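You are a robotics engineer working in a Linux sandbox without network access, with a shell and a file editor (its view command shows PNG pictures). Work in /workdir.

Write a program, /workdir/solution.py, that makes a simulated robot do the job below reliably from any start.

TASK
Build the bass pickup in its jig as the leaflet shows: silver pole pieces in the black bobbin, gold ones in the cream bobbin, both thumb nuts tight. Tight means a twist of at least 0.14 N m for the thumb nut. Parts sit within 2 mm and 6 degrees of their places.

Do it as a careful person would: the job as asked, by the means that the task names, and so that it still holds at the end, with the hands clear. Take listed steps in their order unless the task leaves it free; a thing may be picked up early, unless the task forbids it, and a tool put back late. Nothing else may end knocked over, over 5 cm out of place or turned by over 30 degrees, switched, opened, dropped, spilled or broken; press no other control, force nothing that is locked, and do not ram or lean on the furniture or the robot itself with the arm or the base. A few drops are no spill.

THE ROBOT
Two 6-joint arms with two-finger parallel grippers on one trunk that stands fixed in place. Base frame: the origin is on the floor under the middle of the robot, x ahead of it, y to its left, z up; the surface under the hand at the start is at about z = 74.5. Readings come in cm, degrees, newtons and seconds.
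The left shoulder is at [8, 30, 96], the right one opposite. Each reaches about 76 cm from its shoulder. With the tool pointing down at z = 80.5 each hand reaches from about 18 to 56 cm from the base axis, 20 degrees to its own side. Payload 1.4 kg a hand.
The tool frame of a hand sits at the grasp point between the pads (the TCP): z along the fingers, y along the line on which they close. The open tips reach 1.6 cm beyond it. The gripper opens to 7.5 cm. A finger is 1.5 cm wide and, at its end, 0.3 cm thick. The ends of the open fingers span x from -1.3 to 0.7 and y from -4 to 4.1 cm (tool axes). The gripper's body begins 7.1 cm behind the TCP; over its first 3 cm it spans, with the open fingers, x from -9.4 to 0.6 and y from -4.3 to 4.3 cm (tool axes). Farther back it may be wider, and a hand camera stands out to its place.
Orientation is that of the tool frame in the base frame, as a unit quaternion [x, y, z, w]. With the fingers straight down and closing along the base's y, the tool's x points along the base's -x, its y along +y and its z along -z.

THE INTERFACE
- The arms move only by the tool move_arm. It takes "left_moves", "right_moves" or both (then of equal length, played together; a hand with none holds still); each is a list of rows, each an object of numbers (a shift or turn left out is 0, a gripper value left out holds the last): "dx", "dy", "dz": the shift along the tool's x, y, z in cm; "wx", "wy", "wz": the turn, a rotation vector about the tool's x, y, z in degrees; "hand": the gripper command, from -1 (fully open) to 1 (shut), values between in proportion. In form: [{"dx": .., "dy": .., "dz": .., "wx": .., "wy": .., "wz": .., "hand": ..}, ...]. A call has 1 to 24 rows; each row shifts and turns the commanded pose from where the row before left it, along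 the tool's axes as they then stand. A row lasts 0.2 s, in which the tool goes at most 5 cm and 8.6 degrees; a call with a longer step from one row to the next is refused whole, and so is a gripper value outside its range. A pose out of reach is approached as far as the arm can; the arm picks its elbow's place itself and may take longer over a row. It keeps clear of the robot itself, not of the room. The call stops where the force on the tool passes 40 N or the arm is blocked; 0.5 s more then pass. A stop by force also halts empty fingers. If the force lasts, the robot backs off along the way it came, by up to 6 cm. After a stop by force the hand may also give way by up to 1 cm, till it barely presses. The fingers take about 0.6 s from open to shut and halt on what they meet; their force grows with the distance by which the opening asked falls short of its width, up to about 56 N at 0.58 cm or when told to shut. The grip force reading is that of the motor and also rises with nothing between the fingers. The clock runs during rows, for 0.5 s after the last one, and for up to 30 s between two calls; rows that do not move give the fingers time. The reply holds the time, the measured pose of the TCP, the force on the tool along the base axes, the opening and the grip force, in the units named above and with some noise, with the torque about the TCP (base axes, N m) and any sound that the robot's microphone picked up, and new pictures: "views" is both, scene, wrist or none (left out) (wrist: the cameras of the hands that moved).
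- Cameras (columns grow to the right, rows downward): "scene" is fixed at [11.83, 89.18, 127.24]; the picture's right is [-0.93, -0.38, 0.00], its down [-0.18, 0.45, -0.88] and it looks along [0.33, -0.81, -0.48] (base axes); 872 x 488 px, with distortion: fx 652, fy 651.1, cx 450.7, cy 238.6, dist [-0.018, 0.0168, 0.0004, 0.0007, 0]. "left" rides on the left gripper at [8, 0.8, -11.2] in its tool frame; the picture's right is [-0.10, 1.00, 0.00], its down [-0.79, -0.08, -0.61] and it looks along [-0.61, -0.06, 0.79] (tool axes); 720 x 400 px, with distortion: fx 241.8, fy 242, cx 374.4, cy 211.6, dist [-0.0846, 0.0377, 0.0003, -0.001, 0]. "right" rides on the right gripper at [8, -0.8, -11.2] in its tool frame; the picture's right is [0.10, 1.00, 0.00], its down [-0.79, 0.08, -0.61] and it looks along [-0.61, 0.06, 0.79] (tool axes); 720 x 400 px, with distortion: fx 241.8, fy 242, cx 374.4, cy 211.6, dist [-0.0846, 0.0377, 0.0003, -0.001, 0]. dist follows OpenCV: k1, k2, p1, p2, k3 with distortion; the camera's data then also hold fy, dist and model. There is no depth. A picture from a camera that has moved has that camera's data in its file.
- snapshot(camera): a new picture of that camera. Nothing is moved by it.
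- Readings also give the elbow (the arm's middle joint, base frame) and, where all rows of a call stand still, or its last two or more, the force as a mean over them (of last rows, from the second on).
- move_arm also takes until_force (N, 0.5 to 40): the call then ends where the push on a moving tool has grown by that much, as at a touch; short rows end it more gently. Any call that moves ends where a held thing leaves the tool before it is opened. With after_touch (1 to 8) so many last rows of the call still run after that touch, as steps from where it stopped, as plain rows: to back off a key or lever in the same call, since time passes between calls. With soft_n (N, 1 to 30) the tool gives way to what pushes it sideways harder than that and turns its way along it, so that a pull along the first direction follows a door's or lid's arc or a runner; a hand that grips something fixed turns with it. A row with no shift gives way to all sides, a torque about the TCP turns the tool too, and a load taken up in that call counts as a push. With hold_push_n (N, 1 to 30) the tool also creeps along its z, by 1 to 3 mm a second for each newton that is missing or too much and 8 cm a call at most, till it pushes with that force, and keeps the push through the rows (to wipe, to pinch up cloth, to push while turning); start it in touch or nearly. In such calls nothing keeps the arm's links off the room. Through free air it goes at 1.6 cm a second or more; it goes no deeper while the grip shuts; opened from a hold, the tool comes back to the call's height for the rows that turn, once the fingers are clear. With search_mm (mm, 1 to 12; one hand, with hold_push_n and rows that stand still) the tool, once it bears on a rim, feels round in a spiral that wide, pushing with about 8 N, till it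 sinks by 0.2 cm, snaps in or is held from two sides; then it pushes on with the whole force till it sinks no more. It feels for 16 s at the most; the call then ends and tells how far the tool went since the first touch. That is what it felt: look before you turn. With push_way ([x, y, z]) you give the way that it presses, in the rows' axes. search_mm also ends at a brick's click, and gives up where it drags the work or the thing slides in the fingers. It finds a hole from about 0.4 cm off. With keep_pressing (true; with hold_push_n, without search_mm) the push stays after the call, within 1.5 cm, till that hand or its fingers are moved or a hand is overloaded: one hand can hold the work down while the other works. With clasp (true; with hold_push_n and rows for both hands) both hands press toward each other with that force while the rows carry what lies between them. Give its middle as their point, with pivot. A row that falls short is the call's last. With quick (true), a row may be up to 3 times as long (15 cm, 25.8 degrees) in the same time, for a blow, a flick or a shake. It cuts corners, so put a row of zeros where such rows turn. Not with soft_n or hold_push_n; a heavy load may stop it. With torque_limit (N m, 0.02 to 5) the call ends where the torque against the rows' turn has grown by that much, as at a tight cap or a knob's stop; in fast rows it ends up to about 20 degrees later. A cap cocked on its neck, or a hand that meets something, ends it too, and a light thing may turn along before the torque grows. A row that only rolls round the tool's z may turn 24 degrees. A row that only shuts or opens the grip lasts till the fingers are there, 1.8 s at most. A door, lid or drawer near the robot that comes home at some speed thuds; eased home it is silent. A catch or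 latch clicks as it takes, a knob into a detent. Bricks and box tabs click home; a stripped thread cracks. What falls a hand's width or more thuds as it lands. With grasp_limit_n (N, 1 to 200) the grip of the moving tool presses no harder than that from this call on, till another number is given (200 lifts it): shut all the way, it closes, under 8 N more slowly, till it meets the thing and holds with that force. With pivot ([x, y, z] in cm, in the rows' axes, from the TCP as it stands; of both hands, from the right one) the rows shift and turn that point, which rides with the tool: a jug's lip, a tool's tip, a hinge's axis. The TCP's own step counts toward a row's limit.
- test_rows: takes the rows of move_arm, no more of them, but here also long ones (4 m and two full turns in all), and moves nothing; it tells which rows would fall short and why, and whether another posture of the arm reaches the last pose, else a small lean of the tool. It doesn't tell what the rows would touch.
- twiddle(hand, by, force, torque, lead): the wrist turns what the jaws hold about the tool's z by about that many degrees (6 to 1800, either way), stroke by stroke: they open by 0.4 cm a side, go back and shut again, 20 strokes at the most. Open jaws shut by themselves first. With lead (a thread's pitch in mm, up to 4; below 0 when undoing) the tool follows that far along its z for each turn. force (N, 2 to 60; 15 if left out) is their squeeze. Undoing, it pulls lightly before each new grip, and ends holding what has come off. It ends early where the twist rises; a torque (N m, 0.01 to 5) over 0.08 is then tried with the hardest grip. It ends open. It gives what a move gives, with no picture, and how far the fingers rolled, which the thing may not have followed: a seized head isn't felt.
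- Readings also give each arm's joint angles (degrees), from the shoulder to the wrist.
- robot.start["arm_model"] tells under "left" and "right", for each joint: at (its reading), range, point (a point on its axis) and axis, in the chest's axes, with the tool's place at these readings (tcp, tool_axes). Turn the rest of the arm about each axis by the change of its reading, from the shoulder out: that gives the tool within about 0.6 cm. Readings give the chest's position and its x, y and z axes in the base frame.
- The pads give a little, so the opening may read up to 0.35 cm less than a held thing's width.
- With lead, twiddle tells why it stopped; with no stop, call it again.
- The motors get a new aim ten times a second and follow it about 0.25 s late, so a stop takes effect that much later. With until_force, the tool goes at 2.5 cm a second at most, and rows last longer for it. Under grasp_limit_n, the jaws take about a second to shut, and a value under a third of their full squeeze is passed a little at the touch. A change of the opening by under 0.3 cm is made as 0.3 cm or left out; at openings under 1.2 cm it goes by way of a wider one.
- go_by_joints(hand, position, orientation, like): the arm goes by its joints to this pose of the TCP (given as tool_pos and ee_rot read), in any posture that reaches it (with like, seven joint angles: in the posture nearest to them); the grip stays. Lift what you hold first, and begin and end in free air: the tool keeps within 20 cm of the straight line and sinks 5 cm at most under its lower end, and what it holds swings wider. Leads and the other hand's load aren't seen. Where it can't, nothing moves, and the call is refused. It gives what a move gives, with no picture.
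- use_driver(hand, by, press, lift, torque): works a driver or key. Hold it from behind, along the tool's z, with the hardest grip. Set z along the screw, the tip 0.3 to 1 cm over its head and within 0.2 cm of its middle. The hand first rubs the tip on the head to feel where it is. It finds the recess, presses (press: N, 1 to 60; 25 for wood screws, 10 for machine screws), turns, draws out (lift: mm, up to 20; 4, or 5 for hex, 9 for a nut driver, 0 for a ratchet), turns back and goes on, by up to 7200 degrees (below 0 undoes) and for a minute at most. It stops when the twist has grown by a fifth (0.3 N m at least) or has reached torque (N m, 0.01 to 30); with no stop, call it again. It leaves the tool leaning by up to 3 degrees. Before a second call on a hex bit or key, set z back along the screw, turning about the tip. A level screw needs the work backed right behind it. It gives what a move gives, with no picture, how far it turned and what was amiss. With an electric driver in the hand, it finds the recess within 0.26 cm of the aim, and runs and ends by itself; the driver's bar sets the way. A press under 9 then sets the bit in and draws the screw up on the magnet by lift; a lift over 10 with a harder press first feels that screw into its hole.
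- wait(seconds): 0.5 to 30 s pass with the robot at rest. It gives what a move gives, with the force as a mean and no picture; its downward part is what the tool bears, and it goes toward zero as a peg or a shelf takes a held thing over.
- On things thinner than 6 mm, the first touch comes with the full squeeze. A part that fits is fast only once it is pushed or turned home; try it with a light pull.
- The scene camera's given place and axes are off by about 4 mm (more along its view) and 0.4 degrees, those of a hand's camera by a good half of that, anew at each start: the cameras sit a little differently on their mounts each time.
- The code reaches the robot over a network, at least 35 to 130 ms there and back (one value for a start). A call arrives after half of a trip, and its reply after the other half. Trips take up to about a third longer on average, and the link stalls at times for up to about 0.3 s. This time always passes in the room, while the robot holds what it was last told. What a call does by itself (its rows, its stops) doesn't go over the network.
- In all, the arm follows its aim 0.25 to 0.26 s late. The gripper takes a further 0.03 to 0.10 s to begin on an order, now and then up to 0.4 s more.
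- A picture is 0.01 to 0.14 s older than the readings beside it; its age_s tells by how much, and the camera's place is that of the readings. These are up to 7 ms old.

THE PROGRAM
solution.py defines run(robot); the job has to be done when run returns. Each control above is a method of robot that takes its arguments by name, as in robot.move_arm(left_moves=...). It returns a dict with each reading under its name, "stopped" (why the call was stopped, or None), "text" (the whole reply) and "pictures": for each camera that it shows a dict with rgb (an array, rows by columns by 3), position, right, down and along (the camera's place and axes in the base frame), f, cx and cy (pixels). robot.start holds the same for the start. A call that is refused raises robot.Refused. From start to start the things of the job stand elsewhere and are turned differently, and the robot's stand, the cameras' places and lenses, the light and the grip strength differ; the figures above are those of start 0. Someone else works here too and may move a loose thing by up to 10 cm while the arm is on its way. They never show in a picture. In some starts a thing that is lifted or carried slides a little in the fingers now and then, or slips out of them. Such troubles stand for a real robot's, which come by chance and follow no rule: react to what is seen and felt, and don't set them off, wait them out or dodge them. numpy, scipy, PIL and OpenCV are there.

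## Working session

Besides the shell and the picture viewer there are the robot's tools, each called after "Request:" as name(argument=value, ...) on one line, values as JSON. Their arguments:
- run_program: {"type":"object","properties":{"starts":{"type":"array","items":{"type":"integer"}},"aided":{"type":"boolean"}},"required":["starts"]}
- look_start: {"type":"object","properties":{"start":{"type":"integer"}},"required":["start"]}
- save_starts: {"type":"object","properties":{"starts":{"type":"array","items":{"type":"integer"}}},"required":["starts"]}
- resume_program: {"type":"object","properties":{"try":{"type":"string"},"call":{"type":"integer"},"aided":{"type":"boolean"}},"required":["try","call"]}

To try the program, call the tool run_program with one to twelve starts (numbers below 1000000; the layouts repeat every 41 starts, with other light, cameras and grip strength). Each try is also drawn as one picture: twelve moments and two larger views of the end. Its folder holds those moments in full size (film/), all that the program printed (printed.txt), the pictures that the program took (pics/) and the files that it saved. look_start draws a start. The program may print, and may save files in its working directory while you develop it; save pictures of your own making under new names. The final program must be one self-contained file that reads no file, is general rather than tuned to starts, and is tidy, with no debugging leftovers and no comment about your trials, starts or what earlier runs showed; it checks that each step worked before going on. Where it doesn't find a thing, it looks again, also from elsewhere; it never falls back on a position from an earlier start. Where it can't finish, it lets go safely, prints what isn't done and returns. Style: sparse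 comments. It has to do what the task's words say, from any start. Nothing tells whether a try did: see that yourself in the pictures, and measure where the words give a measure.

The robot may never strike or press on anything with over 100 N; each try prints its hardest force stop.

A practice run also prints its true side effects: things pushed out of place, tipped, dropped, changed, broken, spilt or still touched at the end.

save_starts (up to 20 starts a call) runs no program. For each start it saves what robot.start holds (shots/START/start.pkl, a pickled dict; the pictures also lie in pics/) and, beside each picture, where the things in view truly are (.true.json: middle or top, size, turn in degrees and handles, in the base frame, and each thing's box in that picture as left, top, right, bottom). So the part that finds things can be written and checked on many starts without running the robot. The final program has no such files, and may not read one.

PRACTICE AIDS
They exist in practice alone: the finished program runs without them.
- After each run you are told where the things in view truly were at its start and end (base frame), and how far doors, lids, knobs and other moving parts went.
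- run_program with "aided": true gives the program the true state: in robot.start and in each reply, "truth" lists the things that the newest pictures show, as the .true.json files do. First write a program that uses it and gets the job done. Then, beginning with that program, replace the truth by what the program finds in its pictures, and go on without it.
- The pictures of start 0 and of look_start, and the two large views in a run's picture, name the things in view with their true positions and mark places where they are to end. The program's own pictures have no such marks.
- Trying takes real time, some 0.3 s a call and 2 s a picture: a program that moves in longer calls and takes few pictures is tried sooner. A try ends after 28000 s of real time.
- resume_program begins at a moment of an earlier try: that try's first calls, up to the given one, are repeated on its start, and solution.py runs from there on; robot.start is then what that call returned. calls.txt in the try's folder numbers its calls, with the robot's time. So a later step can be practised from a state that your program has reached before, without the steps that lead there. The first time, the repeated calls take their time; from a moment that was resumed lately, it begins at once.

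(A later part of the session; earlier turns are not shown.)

```bash
cd /workdir; cat src/plan.py src/room.py src/xp.py src/build.py
```

```text
from detect import *


def turns(axis, angles):
    return np.array([frame(rot(np.multiply(axis, a))) for a in angles])


def on_pad(P):
    """Whether points (tool axes) lie on the inner face of a finger."""
    return (P[..., 2] < 1.6) & (P[..., 2] > -1.5) & (P[..., 0] < 0.65) & (P[..., 0] > np.interp(-P[..., 2], -SECTIONS[0], SECTIONS[1]))


class Grasps:
    """Ways to hold a part, and the turns that leave it looking the same.

    Each has a tool pose in the part's frame, a width, a cost, and the step (tool axes) that draws the fingers out of holes.
    """

    def __init__(self, rows, alike):
        self.poses, self.widths, self.costs, self.exits = (np.array(column) for column in zip(*rows))
        self.alike = alike


def round_grasps(width, span, heights, deepest, leans):
    """The pads lie along the axis, between the ends of span; the tips reach no more than deepest past it if the part lies."""
    axis = np.outer(np.linspace(*span, 40), [0, 0, 1])
    for lean in leans:
        R = tool(0, lean)
        pad, way = R @ [0, 0, 1.05], np.sign(lean)
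        past = (way * (FINGER_POINTS @ R.T - pad)[:, 0]).max()
        for back in [0.0] + [past - deepest] * int(20 < abs(lean) < 160 and past > deepest + 0.05):
            for height in heights:
                G = frame(R, np.array([-way * back, 0, height]) - pad)
                touch = on_pad(move(inv(G), axis)).mean() * (span[1] - span[0])
                if touch > 0.45:
                    yield G, width, 2.5 * max(1.0 - touch, 0) + back, np.zeros(3)


def rough_grasps(width, span, heights):
    """Pinches by the pads' margins, for tight places, and at a slant that the part gives way to, for far ones."""
    axis = np.outer(np.linspace(*span, 20), [0, 0, 1])
    for lean, back, height, slant in np.r_[lattice(range(-90, 91, 10), (-0.8, -0.55, -0.3, 0.3, 0.55, 0.8), heights, [0]),
                                           lattice(range(40, 66, 5), (0, -0.3), heights, (-40, -28, 28, 40))]:
        R = tool(0, lean)
        G = frame(R, np.array([back, 0, 0]) - R @ [0, 0, 1.05])
        touch = min(on_pad(move(inv(G), axis + (x, 0, -height))).mean() for x in (-0.15, 0.15)) * (span[1] - span[0])
        if touch > 0.25:
            yield frame(rot([slant, 0, 0]), (0, 0, height)) @ G, width, 2.5 * max(1.0 - touch, 0) + abs(slant) / 20, np.zeros(3)


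def end_grasps(length, offsets):
    """The pads close on the ends of a round part that lies."""
    for way, offset in lattice((1, -1), offsets):
        R = rot([90 * way, 0, 0])
        yield frame(R, -R @ [offset, 0, 1.35]), length, 0.5 + abs(offset), np.zeros(3)


def side_grasps(across, bottom):
    """The pads close across the width."""
    for lean, offset in lattice(np.arange(-52.5, 53, 7.5), (0, 1.5, -1.5, 3, -3)):
        R = tool(90, lean)
        G = frame(R, (0, offset - (R @ [0, 0, 1.2])[1], bottom - (FINGER_POINTS @ R.T)[:, 2].min()))
        yield G, across, abs(lean) / 60 + (offset / 2.2) ** 2, np.zeros(3)


def face_grasps():
    """The pads close on the faces of a bobbin that stands on its side with its x upward."""
    for G, width, cost, step in side_grasps(1.3, 0.1):
        for turn in HALF_TURN:
            yield frame(LYING) @ turn @ G, width, cost, step


def hole_grasps(top, rows):
    """The front corners of the fingers dip into the outer holes of a row and pinch what lies between them."""
    for lean, x in lattice(np.arange(20, 56, 5), rows):
        R, slope = tool(0, lean), math.tan(math.radians(lean))
        depth = min(0.4, 0.95 / (slope + 1 / slope))
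        corner = np.array([x + depth * (slope - 1 / slope) / 2, 0, top - depth])
        yield frame(R, corner - R @ FINGER_CORNER), 4.7, 4 * (0.4 - depth), R.T @ [0, 0, 0.9]


SPINS, HALF_TURN = turns([0, 0, 1], range(0, 360, 10)), turns([0, 0, 1], (0, 180))
BOTH_ENDS = turns([0, 1, 0], (0, 180))
GRASPS = {"pole": Grasps([*round_grasps(0.95, (-1.0, 1.0), (-0.1, 0.3, 0.6, 0.9, 1.2), 0.38, range(-90, 91, 5)), *end_grasps(2.2, [0])],
                         (BOTH_ENDS[:, None] @ SPINS).reshape(-1, 4, 4)),
          "nut": Grasps([*round_grasps(2.15, (0.5, 1.5), (0.7, 0.95, 1.2, 1.5), 0.8, range(-175, 181, 5)), *end_grasps(3.0, (0, 0.6, -0.7))], SPINS),
          "bobbin": Grasps([*side_grasps(2.2, -0.3), *hole_grasps(0.65, [0])], (BOTH_ENDS[:, None] @ HALF_TURN).reshape(-1, 4, 4)),
          "cover": Grasps([*side_grasps(5.35, -0.1), *hole_grasps(1.05, [ROW, -ROW])], HALF_TURN)}
ROUGH_GRASPS = {"pole": Grasps([*rough_grasps(0.95, (-1.0, 1.0), (0.1, 0.6, 1.0)), *end_grasps(2.2, (-0.7, -0.4, 0.4, 0.65))], GRASPS["pole"].alike),
                "nut": Grasps([*rough_grasps(2.15, (0.5, 1.5), (0.8, 1.3)), *end_grasps(3.0, (-1.0, 0.8))], SPINS)}
FACE_GRASPS = Grasps(face_grasps(), np.eye(4)[None])


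def all_costs(arm, room, grasps, at, spare=0.7, least=0.04):
    """The costs and the tool's poses for a part at this pose, by the part's turns and the grasps."""
    T = at @ grasps.alike[:, None] @ grasps.poses
    cost = np.where((T[..., 2, 2] < -0.4) & (np.abs(T[..., 2, 1]) < 0.75), 0.0, np.inf)
    on = np.isfinite(cost)
    sight = unit(placed(T[on], arm.mount[None, :3, 3])[:, 0] - at[:3, 3])[:, 2]
    cost[on] = arm.strain(T[on]) + 3 * T[on][:, 2, 1] ** 2 + 2 * np.maximum(T[on][:, 2, 2] + 0.85, 0) + 3 * np.maximum(0.7 - sight, 0) ** 2
    for width in np.unique(grasps.widths):
        on = (cost < 12) & (grasps.widths == width)
        if on.any():
            cost[on] += room.crowding(T[on], width, spare, least)
    return np.where(cost < 12, cost, np.inf), T


def reach_costs(*args, **options):
    """The least cost of each grasp, and the tool's pose for it."""
    cost, T = all_costs(*args, **options)
    best = cost.argmin(0), np.arange(cost.shape[1])
    return cost[best], T[best]


def pushers(in_hole):
    """Poses of the shut fingers that push along x, with a flat side or with a corner in a hole, and their costs. The origin is at the part's top."""
    headings, depths = (range(0, 360, 15), (0.15, 0.22, 0.3)) if in_hole else ((90, -90), (0.7, 1.0))
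    heading, lean, roll, depth = lattice(headings, range(36, 65, 4), range(-110, 111, 10), depths).T
    T = hinge(2, heading, 0) @ hinge(1, -lean, 0) @ frame(DOWN) @ hinge(2, roll, 0)
    P = placed(T, TIP_POINTS)
    height = (P[..., 2] - P[..., 2].min(1, keepdims=True)) / depth[:, None]
    front, low_front = (np.where(height < h, P[..., 0], -np.inf) for h in (1.0, 0.4))
    ramp = (front.max(1) - low_front.max(1)) / (0.6 * depth)
    share = (height < 1 if in_hole else np.exp((front - front.max(1, keepdims=True)) / 0.08))[..., None]
    T[:, :3, 3] = -np.c_[((P * share).sum(1) / share.sum(1))[:, :2], P[..., 2].min(1) + depth]
    width = (np.linalg.norm(placed(T, TIP_POINTS)[..., :2], axis=-1) * (height < 1)).max(1)
    cost = lean / 40 + 2 * ramp + 3 * (1 - depth / depth.max())
    order = [k for k in np.argsort(cost) if (ramp[k] < 1 and width[k] < 0.55 if in_hole else ramp[k] < 0.2)]
    _, first = np.unique(np.c_[heading, lean, np.round(roll / 90), depth * (not in_hole)][order], axis=0, return_index=True)
    return T[order][first], cost[order][first]


PUSHERS = {in_hole: pushers(in_hole) for in_hole in (False, True)}


def slide(shape, turn, fingers, spots, normals):
    """The places and turns, all as complex numbers, of a flat part that fingers push along x; without normals the spots are holes."""
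    place, inertia, track = 0 * turn, (0.55 * shape.radius) ** 2, []
    for k, finger in enumerate(np.linspace(fingers[0], fingers[-1], 6 * len(fingers) - 5)):
        P = (place - finger)[:, None] + turn[:, None] * spots
        depth = np.where((np.abs(P.imag) < 0.7) & (P.real > -0.6), np.maximum(-P.real, 0), 0)
        across = 1j * turn * spots[depth.argmax(1)]
        inward, friction = (1, np.pi) if normals is None else (-turn * normals[depth.argmax(1)], 0.45)
        force = 1 - across * across.real / (inertia + np.abs(across) ** 2)
        force = inward * np.exp(1j * np.angle(force / inward).clip(-friction, friction))
        spin = (force * across.conj()).real / inertia
        amount = depth.max(1) * np.real(inward) / np.maximum(((force + spin * across) / inward).real, 0.1)
        place, turn = place + amount * force, turn * np.exp(1j * amount * spin)
        track += [(place, turn)] * (k % 6 == 0)
    return np.array(track).transpose(1, 2, 0)


def slides(room, shape, T, in_hole):
    """Lines along which a flat part can be pushed. Gives, step by step, the frames on them, the part's poses and the risks."""
    T = max(T @ GRASPS[shape.name].alike, key=lambda T: T[2, 2])
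    body, holes = shape.solids[0], np.array([rim[:, 0].mean(0) for rim, _ in shape.holes if rim[0, 0, 2] > 0])
    foot = shape.points[shape.points[:, 2] < body.z0 + 0.01]
    level, flat = move(T, foot)[:, 2].min(), np.array([1, 1j, 0])
    heading, lane = lattice(range(0, 360, 10), range(len(holes)) if in_hole else np.arange(-4.5, 4.6, 0.75)).T
    turn = np.exp(1j * (math.atan2(-T[0, 1], T[1, 1]) - np.radians(heading)))
    if in_hole:
        spots, normals, start = holes @ flat, None, turn * (holes @ flat)[lane]
    else:
        spots, normals = body.rim @ flat, body.normal @ flat
        P = turn[:, None] * spots
        start = 1j * lane + np.where(np.abs(P.imag - lane[:, None]) < 1.5, P.real, 0).min(1) - 0.6
    fingers = start + np.arange(11)[:, None] * (2.0 if in_hole else 1.0)
    (place, turned), (other_place, other_turn) = (slide(shape, turn, fingers + miss, spots, normals) for miss in (0.15j, -0.15j))
    ways = hinge(2, heading[:, None], (*T[:2, 3], level - body.z0))
    frames = ways @ hinge(2, 0 * place.real, np.dstack([fingers.T.real, fingers.T.imag, 0 * place.real + body.z1]))
    poses = ways @ hinge(2, np.angle(turned, deg=True), np.dstack([place.real, place.imag, 0 * place.real]))
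    if in_hole:
        frames[:, 0, :3, 3] = move(T, holes[lane])
    feet = [foot - inset * unit(foot * [4, 1, 0]) for inset in (0.3, 0.5, 0.7, 0.9)]
    core = next((P for P in feet if room.gaps(poses[0, 0], P, [0])[0] > -0.3), feet[-1])
    blocked = (room.gaps(poses, core, [0])[0] < -0.3) | (support(poses[..., 0, 3], poses[..., 1, 3]) < level - 0.3)
    risk = np.maximum.accumulate(np.where(blocked, np.inf, 1.5 * (room.gaps(poses, foot, [2])[0] < -1.1)), 1)
    risk += 0.04 * np.abs(place) + 0.6 * (np.abs(place - other_place) + 3 * np.abs(turned - other_turn))
    return frames, poses, np.where(np.abs(place) + 3 * np.abs(turned - turn[:, None]) > 1.2, risk, np.inf)
from shapes import *


def raised(T, dz):
    return frame(None, (0, 0, dz)) @ T


# Sections of a finger: z, back edge, thickness.
FINGER_SECTIONS = [(1.6, -0.6, 0.3), (1.2, -0.9, 0.34), (0.8, -1.25, 0.4), (0.4, -1.6, 0.46), (0.0, -1.9, 0.52), (-0.6, -2.4, 0.62),
                   (-1.3, -3.05, 0.75), (-2.3, -3.9, 1.1), (-3.3, -5.0, 1.5), (-4.2, -6.2, 1.85), (-5.5, -9.4, 2.4)]
SECTIONS, FINGER_CORNER = np.array(FINGER_SECTIONS).T, np.array([0.65, 0, 1.6])
FINGER_POINTS = np.array([(x, y, z) for z, back, thick in FINGER_SECTIONS for x in np.linspace(0.65, back, 4)
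                          for y in (0.0, 0.3 + (thick - 0.3) * (1 - 0.6 * (0.65 - x) / (0.65 - back)))])
TIP_POINTS = np.r_[[(x, s * np.interp(-z, -SECTIONS[0], SECTIONS[2]), z) for z in 1.6 - np.linspace(0, 1.6, 22) ** 2 for s in (1, -1)
                    for x in (0.65, np.interp(-z, -SECTIONS[0], SECTIONS[1]))],
                   lattice(np.linspace(-0.6, 0.65, 12), (-0.3, 0.3), [1.6]), lattice((-0.6, 0.65), np.linspace(-0.3, 0.3, 7), [1.6])]
BODY_POINTS = np.concatenate([lattice(np.linspace(-9.4, 0.7, 6), np.linspace(-4.3, 4.3, 6), [-7.0, -10.0]),
                              lattice([-14.0, -9.0, -4.4, -1.4], [-3.0, 0.0, 3.0], [-14.0, -17.0, -20.0]),
                              lattice([7.4, 9.0, 10.7], [-2.1, -0.7, 0.7, 2.1], [-10.3, -13.2]), lattice([2.0, 3.5, 5.0, 6.5], [0.0], [-11.0])])


def finger_points(*widths):
    return np.concatenate([(FINGER_POINTS + [0, w / 2, 0]) * [1, s, 1] for w in set(widths) for s in (1, -1)])


POSTS = [((-1.0, y - 7, 70.0), (13.0, y + 7, 104.0)) for y in (30, -30)]


def support(x, y):
    """The height of the table, the board and its fittings."""
    z = np.full(np.shape(x), TABLE, np.float32)
    for lo, hi in [BOARD] + RACKS + [JIG, JIG_RIM]:
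        z[(x > lo[0]) & (x < hi[0]) & (y > lo[1]) & (y < hi[1])] = hi[2]
    return z


class Room:
    """Height maps of all that the hands must keep clear of, grown sideways by each of MARGINS."""

    CELL, CORNER, MARGINS = 0.125, np.array([-60.0, -75.0]), (0.14, 0.4, 1.0)

    def __init__(self, board):
        x, y = np.meshgrid(*(np.arange(c, -c, self.CELL) for c in self.CORNER), indexing="ij")
        bx, by = move(board, np.stack([x, y, 0 * x], -1)).transpose(2, 0, 1)[:2]
        leaflet = np.clip(2.0 * (x - 17.6) + TABLE, TABLE, 27.0) * (np.abs(y) < 33)
        shirt = np.clip(3.0 * (14.0 - np.hypot(x - 1.0, y - 53.0)) + TABLE, TABLE, 9.0)
        beam = np.where((bx < BEAM[1][0]) & (np.abs(by) < BEAM[1][1]), BEAM[1][2] - FELT_HEIGHT, TABLE)
        posts = np.where((np.hypot(bx - 6, np.abs(by) - 30) < 6.5) | (np.hypot(bx + 4, by) < 6), 50.0, TABLE)
        piano = np.where((y < -58) & (x > -6), 30.0, TABLE)
        self.fixed = np.float32(np.max([support(x, y), np.where(leaflet > 0, leaflet, TABLE), shirt, beam, posts, piano], 0))
        self.update([])

    def update(self, things):
        z = self.fixed.copy()
        for shape, T in things:
            for solid in shape.solids:
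                P = move(T, solid.points)
                cells = np.int32(np.round((P[:, 1::-1] - self.CORNER[::-1]) / self.CELL))
                lo = np.maximum(cells.min(0), 0)
                patch = z[lo[1]:cells[:, 1].max() + 1, lo[0]:cells[:, 0].max() + 1]
                if patch.size:
                    mask = cv2.fillConvexPoly(np.zeros(patch.shape, np.uint8), cv2.convexHull(cells - lo), 1) > 0
                    patch[mask] = np.maximum(patch[mask], P[:, 2].max())
        sizes = [2 * round(m / self.CELL) + 1 for m in self.MARGINS]
        self.maps = [cv2.dilate(z, cv2.getStructuringElement(cv2.MORPH_ELLIPSE, (n, n))) for n in sizes]

    def gaps(self, T, P, levels):
        """For poses T, the least height of the points P over the maps of these levels."""
        W = P @ np.swapaxes(T[..., :3, :3], -1, -2) + T[..., None, :3, 3]
        cell = np.clip(np.rint((W[..., :2] - self.CORNER) / self.CELL).astype(int), 0, np.array(self.fixed.shape) - 1)
        return [(W[..., 2] - self.maps[k][cell[..., 0], cell[..., 1]]).min(-1) for k in levels]

    def crowding(self, T, width, spare, least=0.04):
        """What it costs that hands at poses T, shut on this width or opened by spare, are near something; inf if they touch."""
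        tight, = self.gaps(T, finger_points(width, width + spare), [0])
        easy, = self.gaps(T, finger_points(width + 2 * spare), [1])
        body, = self.gaps(T, BODY_POINTS, [2])
        return np.where((tight > least) & (body > 0.6 + 2 * least), 1.0 * (easy < 0) + np.maximum(0.2 - tight, 0) * 3 + np.maximum(2 - body, 0), np.inf)

    def clearance(self, T, width, load=None):
        return self.gaps(T, np.concatenate([finger_points(width), BODY_POINTS] + ([] if load is None else [load])), [2])[0]
import sys,pickle,time,os,traceback
from dbg import *
from job import *
class Wrap:
    """practice wrapper: counts calls, keeps the newest truth"""
    def __init__(s,robot,calls=0,B=None):
        s.robot=robot; s.start=robot.start; s.calls=calls; s.truth=robot.start.get('truth') or []; s.Refused=robot.Refused; s.B=B; s.time=0; s.pics=0
        s.out=sys.stdout; sys.stdout=open('log.txt','w',buffering=1); s.note_truth()
        for name in ('move_arm','snapshot','go_by_joints','twiddle','wait','test_rows'):
            def wrap(f,name=name):
                def g(**kw):
                    r=f(**kw); s.calls+=1; s.last=r; s.time=r.get('time_s',s.time); s.pics+=name=='snapshot'
                    if r.get('truth'): s.truth=r['truth']; s.note_truth()
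                    if r.get('stopped'): print('!! stopped',r['stopped'],s.calls)
                    if 'sound' in r.get('text',''): print('!! ',[l for l in r['text'].split('\n') if 'sound' in l],s.calls)
                    return r
                return g
            setattr(s,name,wrap(getattr(robot,name)))
    def note_truth(s):
        if s.B is None and any(t['name']=='pickup kit board' for t in s.truth): s.B=true_board(s.truth)
    def error(s,shape,T):
        c=[(move(inv(s.B),t['centre'])-T[:3,3],t['tilt'],(t['yaw']-rotvec(s.B[:3,:3])[2])%180-90) for t in s.truth if SH.get(t['name']) is shape] if s.B is not None else []
        if not c: return '#%d'%s.calls
        d,tilt,yaw=min(c,key=lambda c:np.linalg.norm(c[0])); return 'TRUE%s t%d y%.0f #%d'%(d,tilt,yaw,s.calls)
    def nut(s,T):
        c=[(move(inv(s.B),t['centre']),t['yaw']) for t in s.truth if t['name']=='thumb nut'] if s.B is not None else []
        return min(c,key=lambda c:np.linalg.norm(c[0]-T[:3,3])) if c else None
    def plate(s):
        if s.B is None: return
        return [(move(inv(s.B),t['centre']),t['yaw']) for t in s.truth if t['name']=='pickup baseplate']
def save(job,name):
    x=job.robot; room=job.room; job.room=None
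    for o in (job,*job.arms.values()): o.robot=None
    for a in job.arms.values(): a.reply={k:v for k,v in a.reply.items() if k!='pictures'}
    pickle.dump((job,x.calls,x.B,[p.shape.name for p in job.parts]),open(name+'.state','wb'))
    for o in (job,*job.arms.values()): o.robot=x
    job.room=room
def play(j,stop=99):
    try:
        for name,*step in j.steps_left()[:stop]:
            print('>>>',name)
            ok=j.attempt(*step); n=sum(p.fitted for p in j.parts)
            print('<<<',name,ok,'call',j.robot.calls,'t %.0f'%j.robot.time,'cpu %.0f'%time.process_time(),time.strftime('%H:%M'))
            if not ok: break
            save(j,'s%02d'%n)
        else:
            if stop==99:
                print('DONE')
        if stop==99: j.clear_hands()
    except Exception: traceback.print_exc(file=sys.stdout)
    sys.stdout=j.robot.out; print('fitted',sum(p.fitted for p in j.parts),'failures',sum(p.failures for p in j.parts),'calls',j.robot.calls)
def begin(robot):
    keep_views(); w=Wrap(robot); j=Job(w,locate_board(w)); j.take_stock(j.survey()); save(j,'s00'); return j
def restore(robot,f):
    job,calls,B,names=pickle.load(open(f,'rb')); x=Wrap(robot,calls,B) if robot else None
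    for o in (job,*job.arms.values()): o.robot=x
    for p,n in zip(job.parts,names): p.shape={s.name:s for s in (POLE,NUT,BOBBIN,COVER)}[n]
    job.__dict__.setdefault('pushed',[]); job.shade=0; [setattr(a,'shoulder',move(inv(job.board),(6.,30*SIDE[h],0))[:2]) for h,a in job.arms.items()]; job.room=Room(job.board); job.map_room()
    return job
def keep_views():
    old=Arm.look
    def look(s,picture=None):
        v=old(s,picture); v.truth=s.robot.truth; v.hand=s.hand; v.q=s.q; dumpv([v],'v%04d.view'%s.robot.calls); return v
    Arm.look=look
def dumpv(views,f):
    imgs=[v.img for v in views]
    for v in views: v.img=None
    pickle.dump(views,open(f,'wb'))
    for v,i in zip(views,imgs): v.img=i
def loadv(f):
    V=pickle.load(open(f,'rb'))
    for v in (V if isinstance(V,list) else [V]): v.img=cv2.GaussianBlur(v.rgb.astype(np.float32),(0,0),.6)
    return V

def probe(j):
    for part in [p for p in j.parts if p.shape is NUT]:
        arm,stroke=j.strokes(part)[0]; j.use(arm.hand); j.exit=np.eye(4); k=len(stroke)*2//3; T=stroke[k]
        j.travel(arm,raised(T,3.0),opening=3.1); arm.look(); arm.line(raised(T,1)); arm.look(); arm.line(T)
        c=frame(None,part.pose[:3,3]); at=lambda a:c@frame(rot([0,0,a]))@inv(c)@T
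        arm.line(at(3)); free=arm.reply[arm.hand+'_wrist_torque'][2]; arm.grip(0,200); out=[]; y0=j.robot.nut(T)[1]
        for a in (4,5,6,7,8,9,10,12,15):
            arm.follow([arm.joints_for(at(a))],free=False); out.append('%.2f/%.0f'%(arm.reply[arm.hand+'_wrist_torque'][2],j.robot.nut(T)[1]-y0))
        print('probe',arm.hand,'free',free,*out); arm.grip(3.1); j.withdraw(arm)
import ast,re,sys
ORDER='kin cam edges board arm shapes room detect plan rig bench job'.split()
HEAD='''"""Builds the bass pickup in its jig: bobbins, pole pieces, cover and thumb nuts.

The hand cameras find themselves from the board's edges, which also teaches each arm where it truly is.
Parts are found and measured by fitting their outlines to the pictures. Lengths are in cm, angles in degrees.
"""
import math

import cv2
import numpy as np
from scipy.spatial import ConvexHull
from scipy.spatial.transform import Rotation

'''
out=''
for name in ORDER:
    src=open(f'/workdir/src/{name}.py').read(); lines=src.split('\n'); drop=set()
    for n in ast.walk(ast.parse(src)):
        if isinstance(n,(ast.Import,ast.ImportFrom)) or isinstance(n,ast.Expr) and isinstance(n.value,ast.Call) and getattr(n.value.func,'id','')=='note':
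            drop|=set(range(n.lineno-1,n.end_lineno))
    text='\n'.join(l for k,l in enumerate(lines) if k not in drop and not l.endswith('# dev')).strip('\n')
    out+=('\n\n\n' if out else '')+text
out=HEAD+re.sub(r'\n{4,}','\n\n\n',out)+'\n'
tree=ast.parse(out); compile(out,'solution','exec')
for f in ast.walk(tree):
    if isinstance(f,ast.FunctionDef):
        names=[n for n in ast.walk(f) if isinstance(n,ast.Name)]
        un={n.id for n in names if isinstance(n.ctx,ast.Store)}|{a.arg for a in f.args.args}
        un-={n.id for n in names if isinstance(n.ctx,ast.Load)}|{'_','self'}
        if un: print('unused in',f.name,un)
defs=[n.name for n in ast.walk(tree) if isinstance(n,(ast.FunctionDef,ast.ClassDef))]+[n.id for s in tree.body if isinstance(s,ast.Assign) for t in s.targets for n in ast.walk(t) if isinstance(n,ast.Name)]
defs+=[n.attr for n in ast.walk(tree) if isinstance(n,ast.Attribute) and isinstance(n.ctx,ast.Store)]
used={n.id for n in ast.walk(tree) if isinstance(n,ast.Name) and isinstance(n.ctx,ast.Load)}|{n.attr for n in ast.walk(tree) if isinstance(n,ast.Attribute) and isinstance(n.ctx,ast.Load)}
print('unused',set(defs)-used-{'run','__init__'}); print([w for w in ('note(','truth','DEBUG','open(') if w in out], len(out.split('\n')),'lines; longest',max(map(len,out.split('\n'))))
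open(sys.argv[1] if len(sys.argv)>1 else '/workdir/tmp/built.py','w').write(out)
```

```bash
cd /workdir; cat src/shapes.py src/detect.py
```

```text
from arm import *
from scipy.spatial import ConvexHull


class Prism:
    """An upright prism with a rounded rectangle for its section."""

    def __init__(self, hx, hy, r, z0, z1, bevel=0.0, step=0.3):
        self.core, self.r, self.z0, self.z1, self.bevel = np.array([hx - r, hy - r]), r, z0, z1, bevel
        P, N, n = [], [], max(2, round(r * 1.57 / min(step, 0.45 * r)))
        corners = self.core * [(1, 1), (-1, 1), (-1, -1), (1, -1), (1, 1)]
        for k in range(4):
            for a in np.pi / 2 * (k + (np.arange(n) + 0.5) / n):
                N.append((math.cos(a), math.sin(a)))
                P.append(corners[k])
            m = round(np.linalg.norm(corners[k + 1] - corners[k]) / step)
            for t in (np.arange(m) + 0.5) / max(m, 1):
                N.append((-math.sin(np.pi / 2 * k), math.cos(np.pi / 2 * k)))
                P.append(corners[k] + t * (corners[k + 1] - corners[k]))
        self.normal = np.c_[N, np.zeros(len(N))]
        self.rim = np.c_[P, np.zeros(len(N))] + r * self.normal
        self.points = np.concatenate([self.rim + [0, 0, z0], self.rim + [0, 0, z1]])

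    def across(self, P):
        d = np.abs(P[..., :2]) - self.core
        return np.linalg.norm(np.maximum(d, 0), axis=-1) + np.minimum(d.max(-1), 0) - self.r

    def distance(self, P):
        a, b = self.across(P), np.maximum(self.z0 - P[..., 2], P[..., 2] - self.z1)
        return np.hypot(np.maximum(a, 0), np.maximum(b, 0)) + np.minimum(np.maximum(a, b), 0)

    def outline(self, eye, creases=False):
        """The silhouette, and with creases the rim between the side and the end that faces the eye."""
        facing = ((eye - self.rim) * self.normal).sum(1) > 0
        along = self.normal[:, [1, 0, 2]] * [-1, 1, 0]
        out = []
        for z, s in ((self.z0, -1), (self.z1, 1)):
            rim, slant = self.rim + [0, 0, z], unit(self.normal + [0, 0, s])
            grazing = unit(np.cross(along, eye - rim))
            grazing *= np.sign((grazing * slant).sum(1))[:, None]
            core = rim - self.bevel * (self.normal + [0, 0, s])
            on = facing != ((eye[2] - z) * s > 0)
            out.append(np.stack([core + self.bevel * grazing, along, slant], 1)[on])
            if creases and unit(eye - [0, 0, z])[2] * s > 0.25:
                out.append(np.stack([core + self.bevel * self.normal, along, self.normal], 1)[facing & ~on])
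        if self.z1 - self.z0 > 0.5:
            for corner in np.unique(self.core * [(1, 1), (-1, 1), (-1, -1), (1, -1)], axis=0):
                d = eye[:2] - corner
                for s in (1, -1):
                    a = math.atan2(d[1], d[0]) + s * math.acos(self.r / max(np.linalg.norm(d), self.r))
                    n = np.array([math.cos(a), math.sin(a)])
                    if (n * corner >= 0).all():
                        p = corner + self.r * n
                        out.append(segment((*p, self.z0), (*p, self.z1), (*n, 0), 0.2))
        return np.concatenate(out)

    def skin(self, step):
        """Points of the surface, each with its outward normal times its share of the area."""
        half, height = self.core + self.r, self.z1 - self.z0
        n = np.maximum(np.round(2 * half / step), 3)
        cap = lattice(*((np.arange(k) + 0.5) / k * 2 * h - h for k, h in zip(n, half)))
        cap = cap[self.across(cap) < 0]
        area = (4 * half.prod() - (4 - np.pi) * self.r ** 2) / len(cap)
        rows = [(*p, z, 0, 0, s * area) for p in cap for z, s in ((self.z0, -1), (self.z1, 1))]
        gap = np.linalg.norm(np.roll(self.rim, 1, 0) - np.roll(self.rim, -1, 0), axis=1) / 2
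        along, levels = np.cumsum(gap), max(1, round(height / step))
        count = max(8, round(along[-1] / step))
        for level in range(levels):
            for k in np.searchsorted(along, (np.arange(count) + 0.25 + level % 2 / 2) / count * along[-1]):
                rows.append((*self.rim[k, :2], self.z0 + (level + 0.5) / levels * height, *self.normal[k] * along[-1] * height / count / levels))
        return np.array(rows)

    def hides(self, eye, P):
        d = unit(eye - P)
        dz = np.where(np.abs(d[:, 2]) < 1e-6, 1e-6, d[:, 2])
        t = np.sort(np.clip((np.array([self.z0 + 0.01, self.z1 - 0.01]) - P[:, 2:]) / dz[:, None], 0, 2 * (self.core.max() + self.r) + 1), 1)
        steps = t[:, :1] + (t[:, 1:] - t[:, :1]) * np.linspace(0, 1, 8)
        return (t[:, 1] > t[:, 0]) & (self.across(P[:, None] + steps[..., None] * d[:, None]).min(1) < -0.02)


class Shape:
    def __init__(self, name, solids, holes=(), creases=False, details=None):
        self.name, self.solids, self.details = name, solids, details or solids
        self.holes = [(circle(c, r, 12, -1), np.sign(side)) for c, r, side in holes]
        self.creases = creases
        self.points = np.concatenate([s.points for s in solids])
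        self.size = np.ptp(self.points, axis=0)
        self.radius = np.linalg.norm(self.points, axis=1).max()
        skin = np.concatenate([s.skin(0.3 + 0.08 * self.radius) for s in solids])
        self.skin = skin[np.min([s.distance(skin[:, :3] + 0.05 * unit(skin[:, 3:])) for s in solids], 0) > 0]

    def distance(self, P):
        return np.min([s.distance(P) for s in self.solids], 0)

    def edges(self, eye):
        """The edges that an eye at this place sees."""
        E = [s.outline(eye, self.creases and k == 0) for k, s in enumerate(self.details)]
        E += [h for h, side in self.holes if unit(eye - h[0, 0])[2] * side > 0.25]
        E = np.concatenate(E)
        if len(self.details) > 1:
            E = E[~np.any([s.hides(eye, E[:, 0]) for s in self.details], 0)]
        return E


HOLE_ROW, ROW, STUD = (-2.85, -0.95, 0.95, 2.85), 1.19, 6.05
POLE = Shape("pole", [Prism(0.46, 0.46, 0.46, -1.1, 1.1, 0.14)], creases=True)
NUT = Shape("nut", [Prism(1.06, 1.06, 1.06, 0.51, 1.5, 0.04), Prism(0.48, 0.48, 0.48, -1.24, 0.51), Prism(0.72, 0.72, 0.72, -1.49, -1.24)],
            [((0, 0, -1.49), 0.2, -1)], creases=True)
BOBBIN = Shape("bobbin", [Prism(1.1, 4.41, 0.6, -0.65, 0.65)], [((0, y, 0.64 * s), 0.48, s) for y in HOLE_ROW for s in (1, -1)],
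               details=[Prism(1.1, 4.41, 0.6, 0.47, 0.64), Prism(1.1, 4.41, 0.6, -0.64, -0.47), Prism(1.02, 4.33, 0.7, -0.47, 0.47)])
COVER = Shape("cover", [Prism(2.7, 4.88, 0.2, -1.0, 1.08, 0.05), Prism(0.9, 6.9, 0.22, -1.0, -0.74)],
              [((x, y, 1.08), 0.51, 1) for y in HOLE_ROW for x in (ROW, -ROW)] + [((0, y, -0.74), 0.26, 1) for y in (STUD, -STUD)])
STUD_POST = Shape("stud", [Prism(0.2, 0.2, 0.2, -0.65, 0.65, 0.08)])
RAILS_AT = Shape("rails", [Prism(2.5, 4.6, 0.05, -0.1, 0.38)]), frame(None, (0, 0, PLATE))


def hull_planes(points):
    return np.unique(ConvexHull(points).equations.round(4), axis=0)


FINGER_PLANES = hull_planes(np.r_[FINGER, FINGER[3:] + [0, 0.25, 0], [(0.8, 2.8, -6.5), (0.8, 0.3, -6.5), (-9, 0.3, -6.5)]])
BODY_PLANES = hull_planes([(x, y, z) for x in (-9.4, 0.8) for y in (-6.6, 6.6) for z in (-6.0, -10.0)])


def behind(planes, eye, P, grow=0.0):
    """Whether the convex solid lies between the eye and each point."""
    a, b = planes[:, :3] @ eye + planes[:, 3] - grow, P @ planes[:, :3].T + planes[:, 3] - grow
    t = a / np.where(np.abs(a - b) < 1e-9, 1e-9, a - b)
    near, far = np.where(a > b, t, 0).max(1), np.where(a < b, t, 1).min(1)
    return (np.maximum(near, 0) < np.minimum(far, 1)) & ~((a > 0) & (b > 0)).any(1)


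def behind_hand(tool_pose, width, eye, P, grow=0.08):
    back = inv(tool_pose)
    eye, P = move(back, eye), move(back, P)
    hidden = behind(BODY_PLANES, eye, P)
    for s in (1, -1):
        hidden |= behind(FINGER_PLANES, eye * [1, s, 1] - [0, width / 2, 0], P * [1, s, 1] - [0, width / 2, 0], grow)
    return hidden


def visible_edges(shape, T, view, others=()):
    eye = view.T[:3, 3]
    E = shape.edges(move(inv(T), eye))
    W = np.stack([move(T, E[:, 0]), E[:, 1] @ T[:3, :3].T, E[:, 2] @ T[:3, :3].T], 1)
    uv, n, ok = in_picture(view, W)
    for tool_pose, width in view.hands:
        ok &= ~behind_hand(tool_pose, width, eye, W[:, 0])
    for lo, hi in RACKS + [BOARD, JIG]:
        ok &= ~hits_box(eye, W[:, 0] + [0, 0, 0.1], lo, hi)
    for other, at in others:
        back = inv(at)
        for solid in other.solids:
            ok &= ~solid.hides(move(back, eye), move(back, W[:, 0]))
    return E[ok, 0], uv[ok], n[ok]


def edge_scores(shape, poses, views, others=()):
    """How well each pose lies on edges in the views; the first pose decides which edges are in sight."""
    total = np.zeros(len(poses))
    for view in views:
        P, _, n = visible_edges(shape, poses[0], view, others)
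        if len(P):
            every = slice(None, None, 1 + len(P) // 120)
            uv, n = view.project(np.float32(placed(poses, P[every]))), 1.3 * n[every]
            step = np.linalg.norm(view.sample(view.img, uv + n) - view.sample(view.img, uv - n), axis=-1)
            total += (step / (step + 15)).mean(1) * len(P)
    return total


def fit_part(shape, T, spread, views, reach, others=()):
    """Moves a part's pose onto its edges in the views. Gives the pose, its covariance and the share of edges found.

    The spread is over turns and shifts along the outer axes; reach is how far off the pose may be, in cm.
    """
    prior, x, share = np.linalg.inv(spread), np.zeros(6), 0.0
    H = prior
    for r in [r for r in (1.0, 0.65, 0.42, 0.28, 0.18) if r < 1.25 * reach] + [0.12, 0.1]:
        found, total = [], 0
        for view in views:
            P, uv, n = visible_edges(shape, shifted(T, x), view, others)
            if len(P):
                pixels = max(1.5, r * view.f[0] / np.linalg.norm(T[:3, 3] - view.T[:3, 3]))
                off, contrast = seek(view, uv, n, pixels, least=5.0)
                on = contrast > 0
                found.append((view, P[on], (uv + off[:, None] * n)[on], n[on], contrast[on] / (contrast[on] + 10), pixels))
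                total += len(P)
        if sum(len(f[1]) for f in found) < 6:
            return shifted(T, x), spread, 0.0

        def misses(x):
            at = shifted(T, x)
            return np.concatenate([((view.project(move(at, P)) - q) * n).sum(1) for view, P, q, n, _, _ in found])

        trust = np.concatenate([f[4] for f in found])
        pixels = np.concatenate([np.full(len(f[1]), f[5]) for f in found])
        for scale in (0.6, 0.35, 0.25):
            e = misses(x)
            J = np.stack([misses(x + d) - e for d in 0.002 * np.eye(6)], 1) / 0.002
            w = trust / (1 + (e / (scale * pixels)) ** 2) / np.maximum(1.0, pixels / 2)
            H = J.T @ (J * w[:, None]) + prior
            x = x - np.linalg.solve(H, J.T @ (w * e) + prior @ x)
        share = (trust * np.exp(-(misses(x) / 0.7) ** 2)).sum() / total
    return shifted(T, x), np.linalg.inv(H), share
from room import *


def ray_image(view):
    u, v = np.meshgrid(np.arange(-4.5, view.w + 8, 8), np.arange(-4.5, view.h + 8, 8))
    d = np.float32(view.rays(np.stack([u, v], -1))).reshape(*u.shape, 3)
    return cv2.resize(d, None, fx=8, fy=8, interpolation=cv2.INTER_LINEAR)[8:8 + view.h, 8:8 + view.w]


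def grown(mask, pixels):
    return cv2.dilate(np.uint8(mask), cv2.getStructuringElement(cv2.MORPH_ELLIPSE, (2 * pixels + 1,) * 2)) > 0


def local_median(view, mask, size):
    """The median colour of the masked pixels round each pixel; the others are set to a checker that leaves it unchanged."""
    small, mask = view.img[1::3, 1::3], mask[1::3, 1::3]
    checker = 255 * (np.indices(mask.shape).sum(0) % 2)
    out = cv2.medianBlur(np.uint8(np.where(mask[..., None], small, checker[..., None])), size)
    out[cv2.blur(np.float32(mask), (size, size)) < 0.06] = np.median(small[mask], 0) if mask.any() else 0
    return cv2.resize(np.float32(out), (view.w, view.h))


def foreground(view, board):
    """How surely each pixel shows a loose thing, and whether that can be told there."""
    d, eye = ray_image(view), np.float32(view.T[:3, 3])
    table, felt, rack = (eye + d * ((z - eye[2]) / np.minimum(d[..., 2:], -0.05)) for z in (TABLE, 0.0, RACKS[0][1][2]))
    x, y = felt[..., 0], np.abs(felt[..., 1])
    on_board, on_rack = hits_box(eye, table, *BOARD, 2), hits_box(eye, table, *RACKS[0], 2) | hits_box(eye, table, *RACKS[1], 2)
    on_felt = (np.abs(x) < 13.09) & (y < 30.58) & ~on_rack
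    label = (x > -13.05) & (x < -11.15) & (y < 7.55)
    holes = (np.hypot(rack[..., 0] + 6, (np.abs(rack[..., 1]) - 11.9) % 4.2 - 2.1) < 0.55) & on_rack
    hand = np.zeros(d.shape[:2], bool)
    for tool_pose, width in view.hands:
        hidden = behind_hand(tool_pose, width, eye, table[1::3, 1::3].reshape(-1, 3)).reshape(table[1::3, 1::3].shape[:2])
        hand |= grown(cv2.resize(np.uint8(hidden), (view.w, view.h), interpolation=cv2.INTER_NEAREST), 3)
    hidden = hand | (d[..., 2] > -0.2) | (np.abs(table[..., :2]) > (42, 50)).any(-1) | (table[..., 0] > 21) & (np.abs(table[..., 1]) < 33)
    for lo, hi in [BEAM] + POSTS:
        hidden |= grown(hits_box(np.float32(move(board, eye)), np.float32(move(board, table)), lo, hi, 1.05), 4)
    wood = is_wood(view.img)
    hue = (view.img[..., 2] + 10) / (view.img[..., 0] + 10)
    hue /= np.median(hue[wood & ~hidden & ~on_felt]) if (wood & ~hidden & ~on_felt).any() else 0.5
    brass = (hue < 0.62) & ~hidden
    unknown = grown(label | holes | hits_box(eye, table, *JIG, 2) | hits_box(eye, table, *JIG_RIM, 2), 2) | hidden
    unknown |= grown((table[..., 0] > 16.5) & (np.abs(table[..., 1]) < 33) & (hue > 1.2), 2)
    here, odd = np.log(view.img + 10), np.full(d.shape[:2], 99.0, np.float32)
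    for mask, plain, slack in ((~on_board, wood, 1.0), (on_felt, is_felt(view.img), 1.0), (on_rack, wood, 1.3),
                               (on_board & ~on_felt & ~on_rack, wood, 2.0)):
        change = here - np.log(local_median(view, mask & plain & ~unknown, 31) + 10)
        light = change.mean(-1)
        measure = np.sqrt((np.maximum(light, 0) / 0.3) ** 2 + (np.minimum(light, 0) / 0.65) ** 2
                          + ((change[..., 0] - change[..., 1]) / 0.16) ** 2 + ((change[..., 2] - change[..., 1]) / 0.2) ** 2) / slack
        odd = np.where(grown(mask, 1), np.minimum(odd, measure), odd)
    loose = np.maximum(odd ** 4 / (1 + odd ** 4), brass & unknown)
    return cv2.morphologyEx(loose, cv2.MORPH_OPEN, np.ones((3, 3))), ~unknown | brass


def silhouette(shape, T, view):
    mask = np.zeros((view.h, view.w), np.uint8)
    for solid in shape.solids:
        uv = view.project(move(T, solid.points))
        if (uv > -2000).all():
            cv2.fillConvexPoly(mask, cv2.convexHull(np.int32(np.round(uv * 8))), 1, shift=3)
    return mask > 0


def resting(shape, rest, x):
    """Poses at x, y, heading and tilt (two angles), each let down until it touches; a tilt that nothing props is taken back."""
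    shares = np.array([1.0, 0.8, 0.5, 0.0] if x[:, 3:].any() else [0.0])
    tilts = (shares[:, None, None] * np.c_[x[:, 3:], 0 * x[:, 0]]).reshape(-1, 3)
    x = np.tile(x, (len(shares), 1))
    T = np.tile(np.eye(4), (len(x), 1, 1))
    T[:, :3, :3] = (Rotation.from_rotvec(x[:, 2:3] * [0, 0, 1], True) * Rotation.from_rotvec(tilts, True)).as_matrix() @ rest
    T[:, :2, 3] = x[:, :2]
    points = np.r_[shape.points, shape.skin[:, :3]]
    P = placed(np.float32(T), np.float32(points[(points @ rest.T)[:, 2] < 0.1][::2]))
    inner = P[..., :2] + 0.15 * unit(x[:, None, :2] - P[..., :2]) * (np.abs(tilts).max(1) < 10)[:, None, None]
    T[:, 2, 3] = (support(inner[..., 0], inner[..., 1]) - P[..., 2]).max(1)
    T = T.reshape(len(shares), -1, 4, 4)
    return T[np.argmax(np.diff(T[..., 2, 3], axis=0, append=99) > 0, 0), np.arange(T.shape[1])]


def open_ground(x, y):
    """Whether a place is clear of the leaflet and the shirt."""
    return ((x < 17.5) | (np.abs(y) > 30)) & (np.hypot(x - 1, y - 52) > 13)


class Evidence:
    """What the views show of loose things that are not yet accounted for."""

    def __init__(self, views, board):
        self.views, self.maps = views, []
        for view in views:
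            loose, known = foreground(view, board)
            near = np.minimum((25 * ray_image(view)[..., 2] / view.T[2, 3]) ** 2, 1)
            near[[0, -1]], near[:, [0, -1]] = 0, 0
            self.maps.append(np.float32(np.dstack([loose * known * near, known * near])))

    def explain(self, shape, T):
        for view, loose in zip(self.views, self.maps):
            loose[grown(silhouette(shape, T, view), 2)] = 0

    def at(self, k, P):
        view = self.views[k]
        return view.sample(self.maps[k], view.pixels(np.float32(P - view.T[:3, 3]) @ np.float32(view.T[:3, :3])))

    def peaks(self, height, radius, count):
        """Places where a thing of this size may lie."""
        cell = max(0.2, radius / 4)
        x, y = np.meshgrid(np.arange(-36, 21, cell), np.arange(-48, 48, cell))
        P = np.dstack([x, y, support(x, y) + height])
        sums = sum(self.at(k, P) for k in range(len(self.views)))
        layer = sums[..., 0] / (sums[..., 1] + 0.3) * (P[..., 2] < height + 1)
        size = radius / cell
        blob = np.dot(np.dstack([cv2.GaussianBlur(layer, (0, 0), k * size, borderType=cv2.BORDER_CONSTANT) for k in (0.6, 2)]), np.float32([1, -0.8]))
        top = (blob == cv2.dilate(blob, np.ones((int(3 * size) | 1,) * 2))) & (blob > 0.04) & open_ground(x, y)
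        return P[top][np.argsort(-blob[top])[:count], :2]

    def best_views(self, centre, count):
        around = centre + lattice([-1, 0, 1], [-1, 0, 1], [0])
        worth = np.array([(self.at(k, around)[:, 1].mean() + 0.02) * unit(view.T[:3, 3] - centre)[2] * in_sight(view, around).mean()
                          for k, view in enumerate(self.views)])
        return [k for k in np.argsort(-worth)[:count] if worth[k] > 0]

    def cover(self, shape, T, chosen, grow=0.0):
        """For poses T, the loose and the judged area inside the silhouettes."""
        scale = 1 + 2 * grow / shape.size
        P, N, sums = placed(T, shape.skin[:, :3] * scale), (shape.skin[:, 3:] * scale.prod() / scale) @ np.swapaxes(T[:, :3, :3], 1, 2), 0
        for k in chosen:
            eye = self.views[k].T[:3, 3]
            facing = (N * unit(eye - P)).sum(-1)
            if P[..., 2].min() < 0:
                facing *= ~hits_box(eye, P, *BOARD, 0.995)
            sums = sums + self.at(k, P) * np.maximum(facing, 0)[..., None]
        if shape is POLE and not grow and T[0, 2, 2] > 0.9:
            # The side of a silver pole mirrors what it stands on, so it counts only if it shows.
            side = shape.skin[:, 5] == 0
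            sums[:, side] *= ((sums[:, side] @ [1, -0.6]).sum(1) > 0)[:, None, None]
        return sums.sum(1)

    def search(self, shape, rest, tilt, seed, known, rng):
        """The best pose near seed, first by silhouettes and then by edges, and how good it is."""
        chosen = self.best_views(np.r_[seed, 0.5], 7)
        if not chosen:
            return 0.0, None
        spread = np.array([0.3 * shape.radius, 0.3 * shape.radius, 25, tilt, tilt])
        x = np.r_[seed, 0, 0, 0] + rng.normal(size=(400, 5)) * spread * [1, 1, 2.4 if shape is BOBBIN else 15, 1, 1]
        for _ in range(9):
            T = resting(shape, rest, x)
            sums = self.cover(shape, T, chosen)
            loose, judged = sums.T
            score = loose - 0.45 * judged
            best = np.argsort(-score)[:8]
            spread = spread * 0.7
            x = np.r_[x[best], x[np.repeat(best, 10)] + rng.normal(size=(80, 5)) * spread]
        if score[best[0]] < 0.1:
            return 0.0, None
        views, x = [self.views[k] for k in chosen[:6]], x[0]
        fits = [T[best[0]]]
        if shape is not POLE:
            spread, x = np.array([0.1 * shape.radius, 0.1 * shape.radius, 6, 0.7 * tilt, 0.7 * tilt]), x[None]
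            for count in (800, 300, 150, 80):
                x = np.r_[x, x[rng.integers(len(x), size=count)] + rng.normal(size=(count, 5)) * spread]
                T = resting(shape, rest, x)
                x, spread = x[np.argsort(-edge_scores(shape, T, views, known))[:6]], spread / 2
            fits.append(resting(shape, rest, x)[0])
        spread = np.diag([0.5 + tilt / 8, 0.5 + tilt / 8, 6, 0.25, 0.25, 0.05]) ** 2
        T, _, share = max((fit_part(shape, T, spread, views, 0.3, known) for T in fits), key=lambda fit: fit[2])
        inside, snug, wide = (self.cover(shape, T[None], chosen, grow)[0] for grow in (0.0, 0.1, 0.6))
        full, around = inside[0] / (inside[1] + 0.1), (wide - snug)[0] / (abs(wide - snug)[1] + 1)
        return share + 0.3 * (full - np.clip(around, 0, 1)), T

    def find(self, shape, count, known, misses=()):
        """The likeliest places of so many parts of this shape; a place where the fingers found nothing counts less."""
        rng = np.random.default_rng(0)
        candidates = [self.search(shape, rest, tilt, seed, known, rng) for rest, height, radius, tilt in RESTS[shape.name]
                      for seed in self.peaks(height, radius, 2 * count + 3)]
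        candidates = [(quality - 0.1 * sum(np.linalg.norm(T[:3, 3] - p) < 0.6 for p in misses), T) for quality, T in candidates
                      if quality > 0.3 and open_ground(*T[:2, 3])]
        found = []
        for quality, T in sorted(candidates, key=lambda c: -c[0]):
            clash = any(overlap(shape, T, *other) for other in known + [(shape, at) for at in found])
            DEBUG.append((shape, quality, T, clash, len(found) < count))  # dev
            if quality > 0.45 and len(found) < count and not clash:
                found.append(T)
                self.explain(shape, T)
        return found


DEBUG = []  # dev
UPRIGHT, LEANING, LYING, NUT_LYING, UPTURNED = (rot([0, angle, 0]) for angle in (0, 32, 90, 79.5, 180))
# How each part may rest: its turn, the height and size of its trace, and how far it may tilt.
RESTS = {"cover": [(UPRIGHT, 1.2, 3.0, 6)],
         "bobbin": [(UPRIGHT, 0.9, 2.2, 18), (LEANING, 1.0, 2.2, 6), (LEANING.T, 1.0, 2.2, 6), (LYING, 1.2, 2.0, 5)],
         "nut": [(NUT_LYING, 1.1, 0.9, 12), (UPRIGHT, 2.3, 0.9, 0), (UPTURNED, 0.9, 0.9, 0)],
         "pole": [(UPRIGHT, 2.15, 0.45, 0), (LYING, 0.5, 0.55, 10)]}


def overlap(shape, T, other, at):
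    P = move(inv(at) @ T, 0.8 * shape.skin[:, :3])
    return np.min([s.distance(P) for s in other.solids]) < -0.1


def in_sight(view, P):
    uv = view.project(P)
    seen = (uv > 2).all(1) & (uv < [view.w - 3, view.h - 3]).all(1)
    for tool_pose, width in view.hands:
        seen &= ~behind_hand(tool_pose, width, view.T[:3, 3], P)
    return seen


def paleness(shape, T, views):
    """Above 0 for a silver pole or a cream bobbin, by its median colour against the wood's. Slanting views glare, so they come last."""
    normals = unit(shape.skin[:, 3:])
    P, N = move(T, shape.skin[:, :3] * (0.8 + 0.2 * np.abs(normals))), normals @ T[:3, :3].T
    telling, seen = np.abs(normals[:, 2]) > 0 if shape is BOBBIN else N[:, 2] > 0.5, []
    for view in views:
        facing = (N * unit(view.T[:3, 3] - P)).sum(1)
        on = telling & (facing > 0.15) & in_sight(view, P)
        if on.any():
            seen.append(((facing[on] ** 2).sum() / np.linalg.norm(view.T[:3, 3] - T[:3, 3]), view, P[on]))
    seen = [(view.sample(view.img, view.project(P)) + 5) / (np.median(view.img[is_wood(view.img)], 0) + 5)
            for worth, view, P in sorted(seen, key=lambda s: -s[0])[:3] if worth > 0.4 * max(s[0] for s in seen)]
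    if not seen:
        return 0.0
    c = np.median(np.concatenate(seen), 0)
    return math.log(c[2] / c[0] / 0.9 if shape is POLE else c[1] / (0.45 + 0.3 * abs(T[2, 2])))
```

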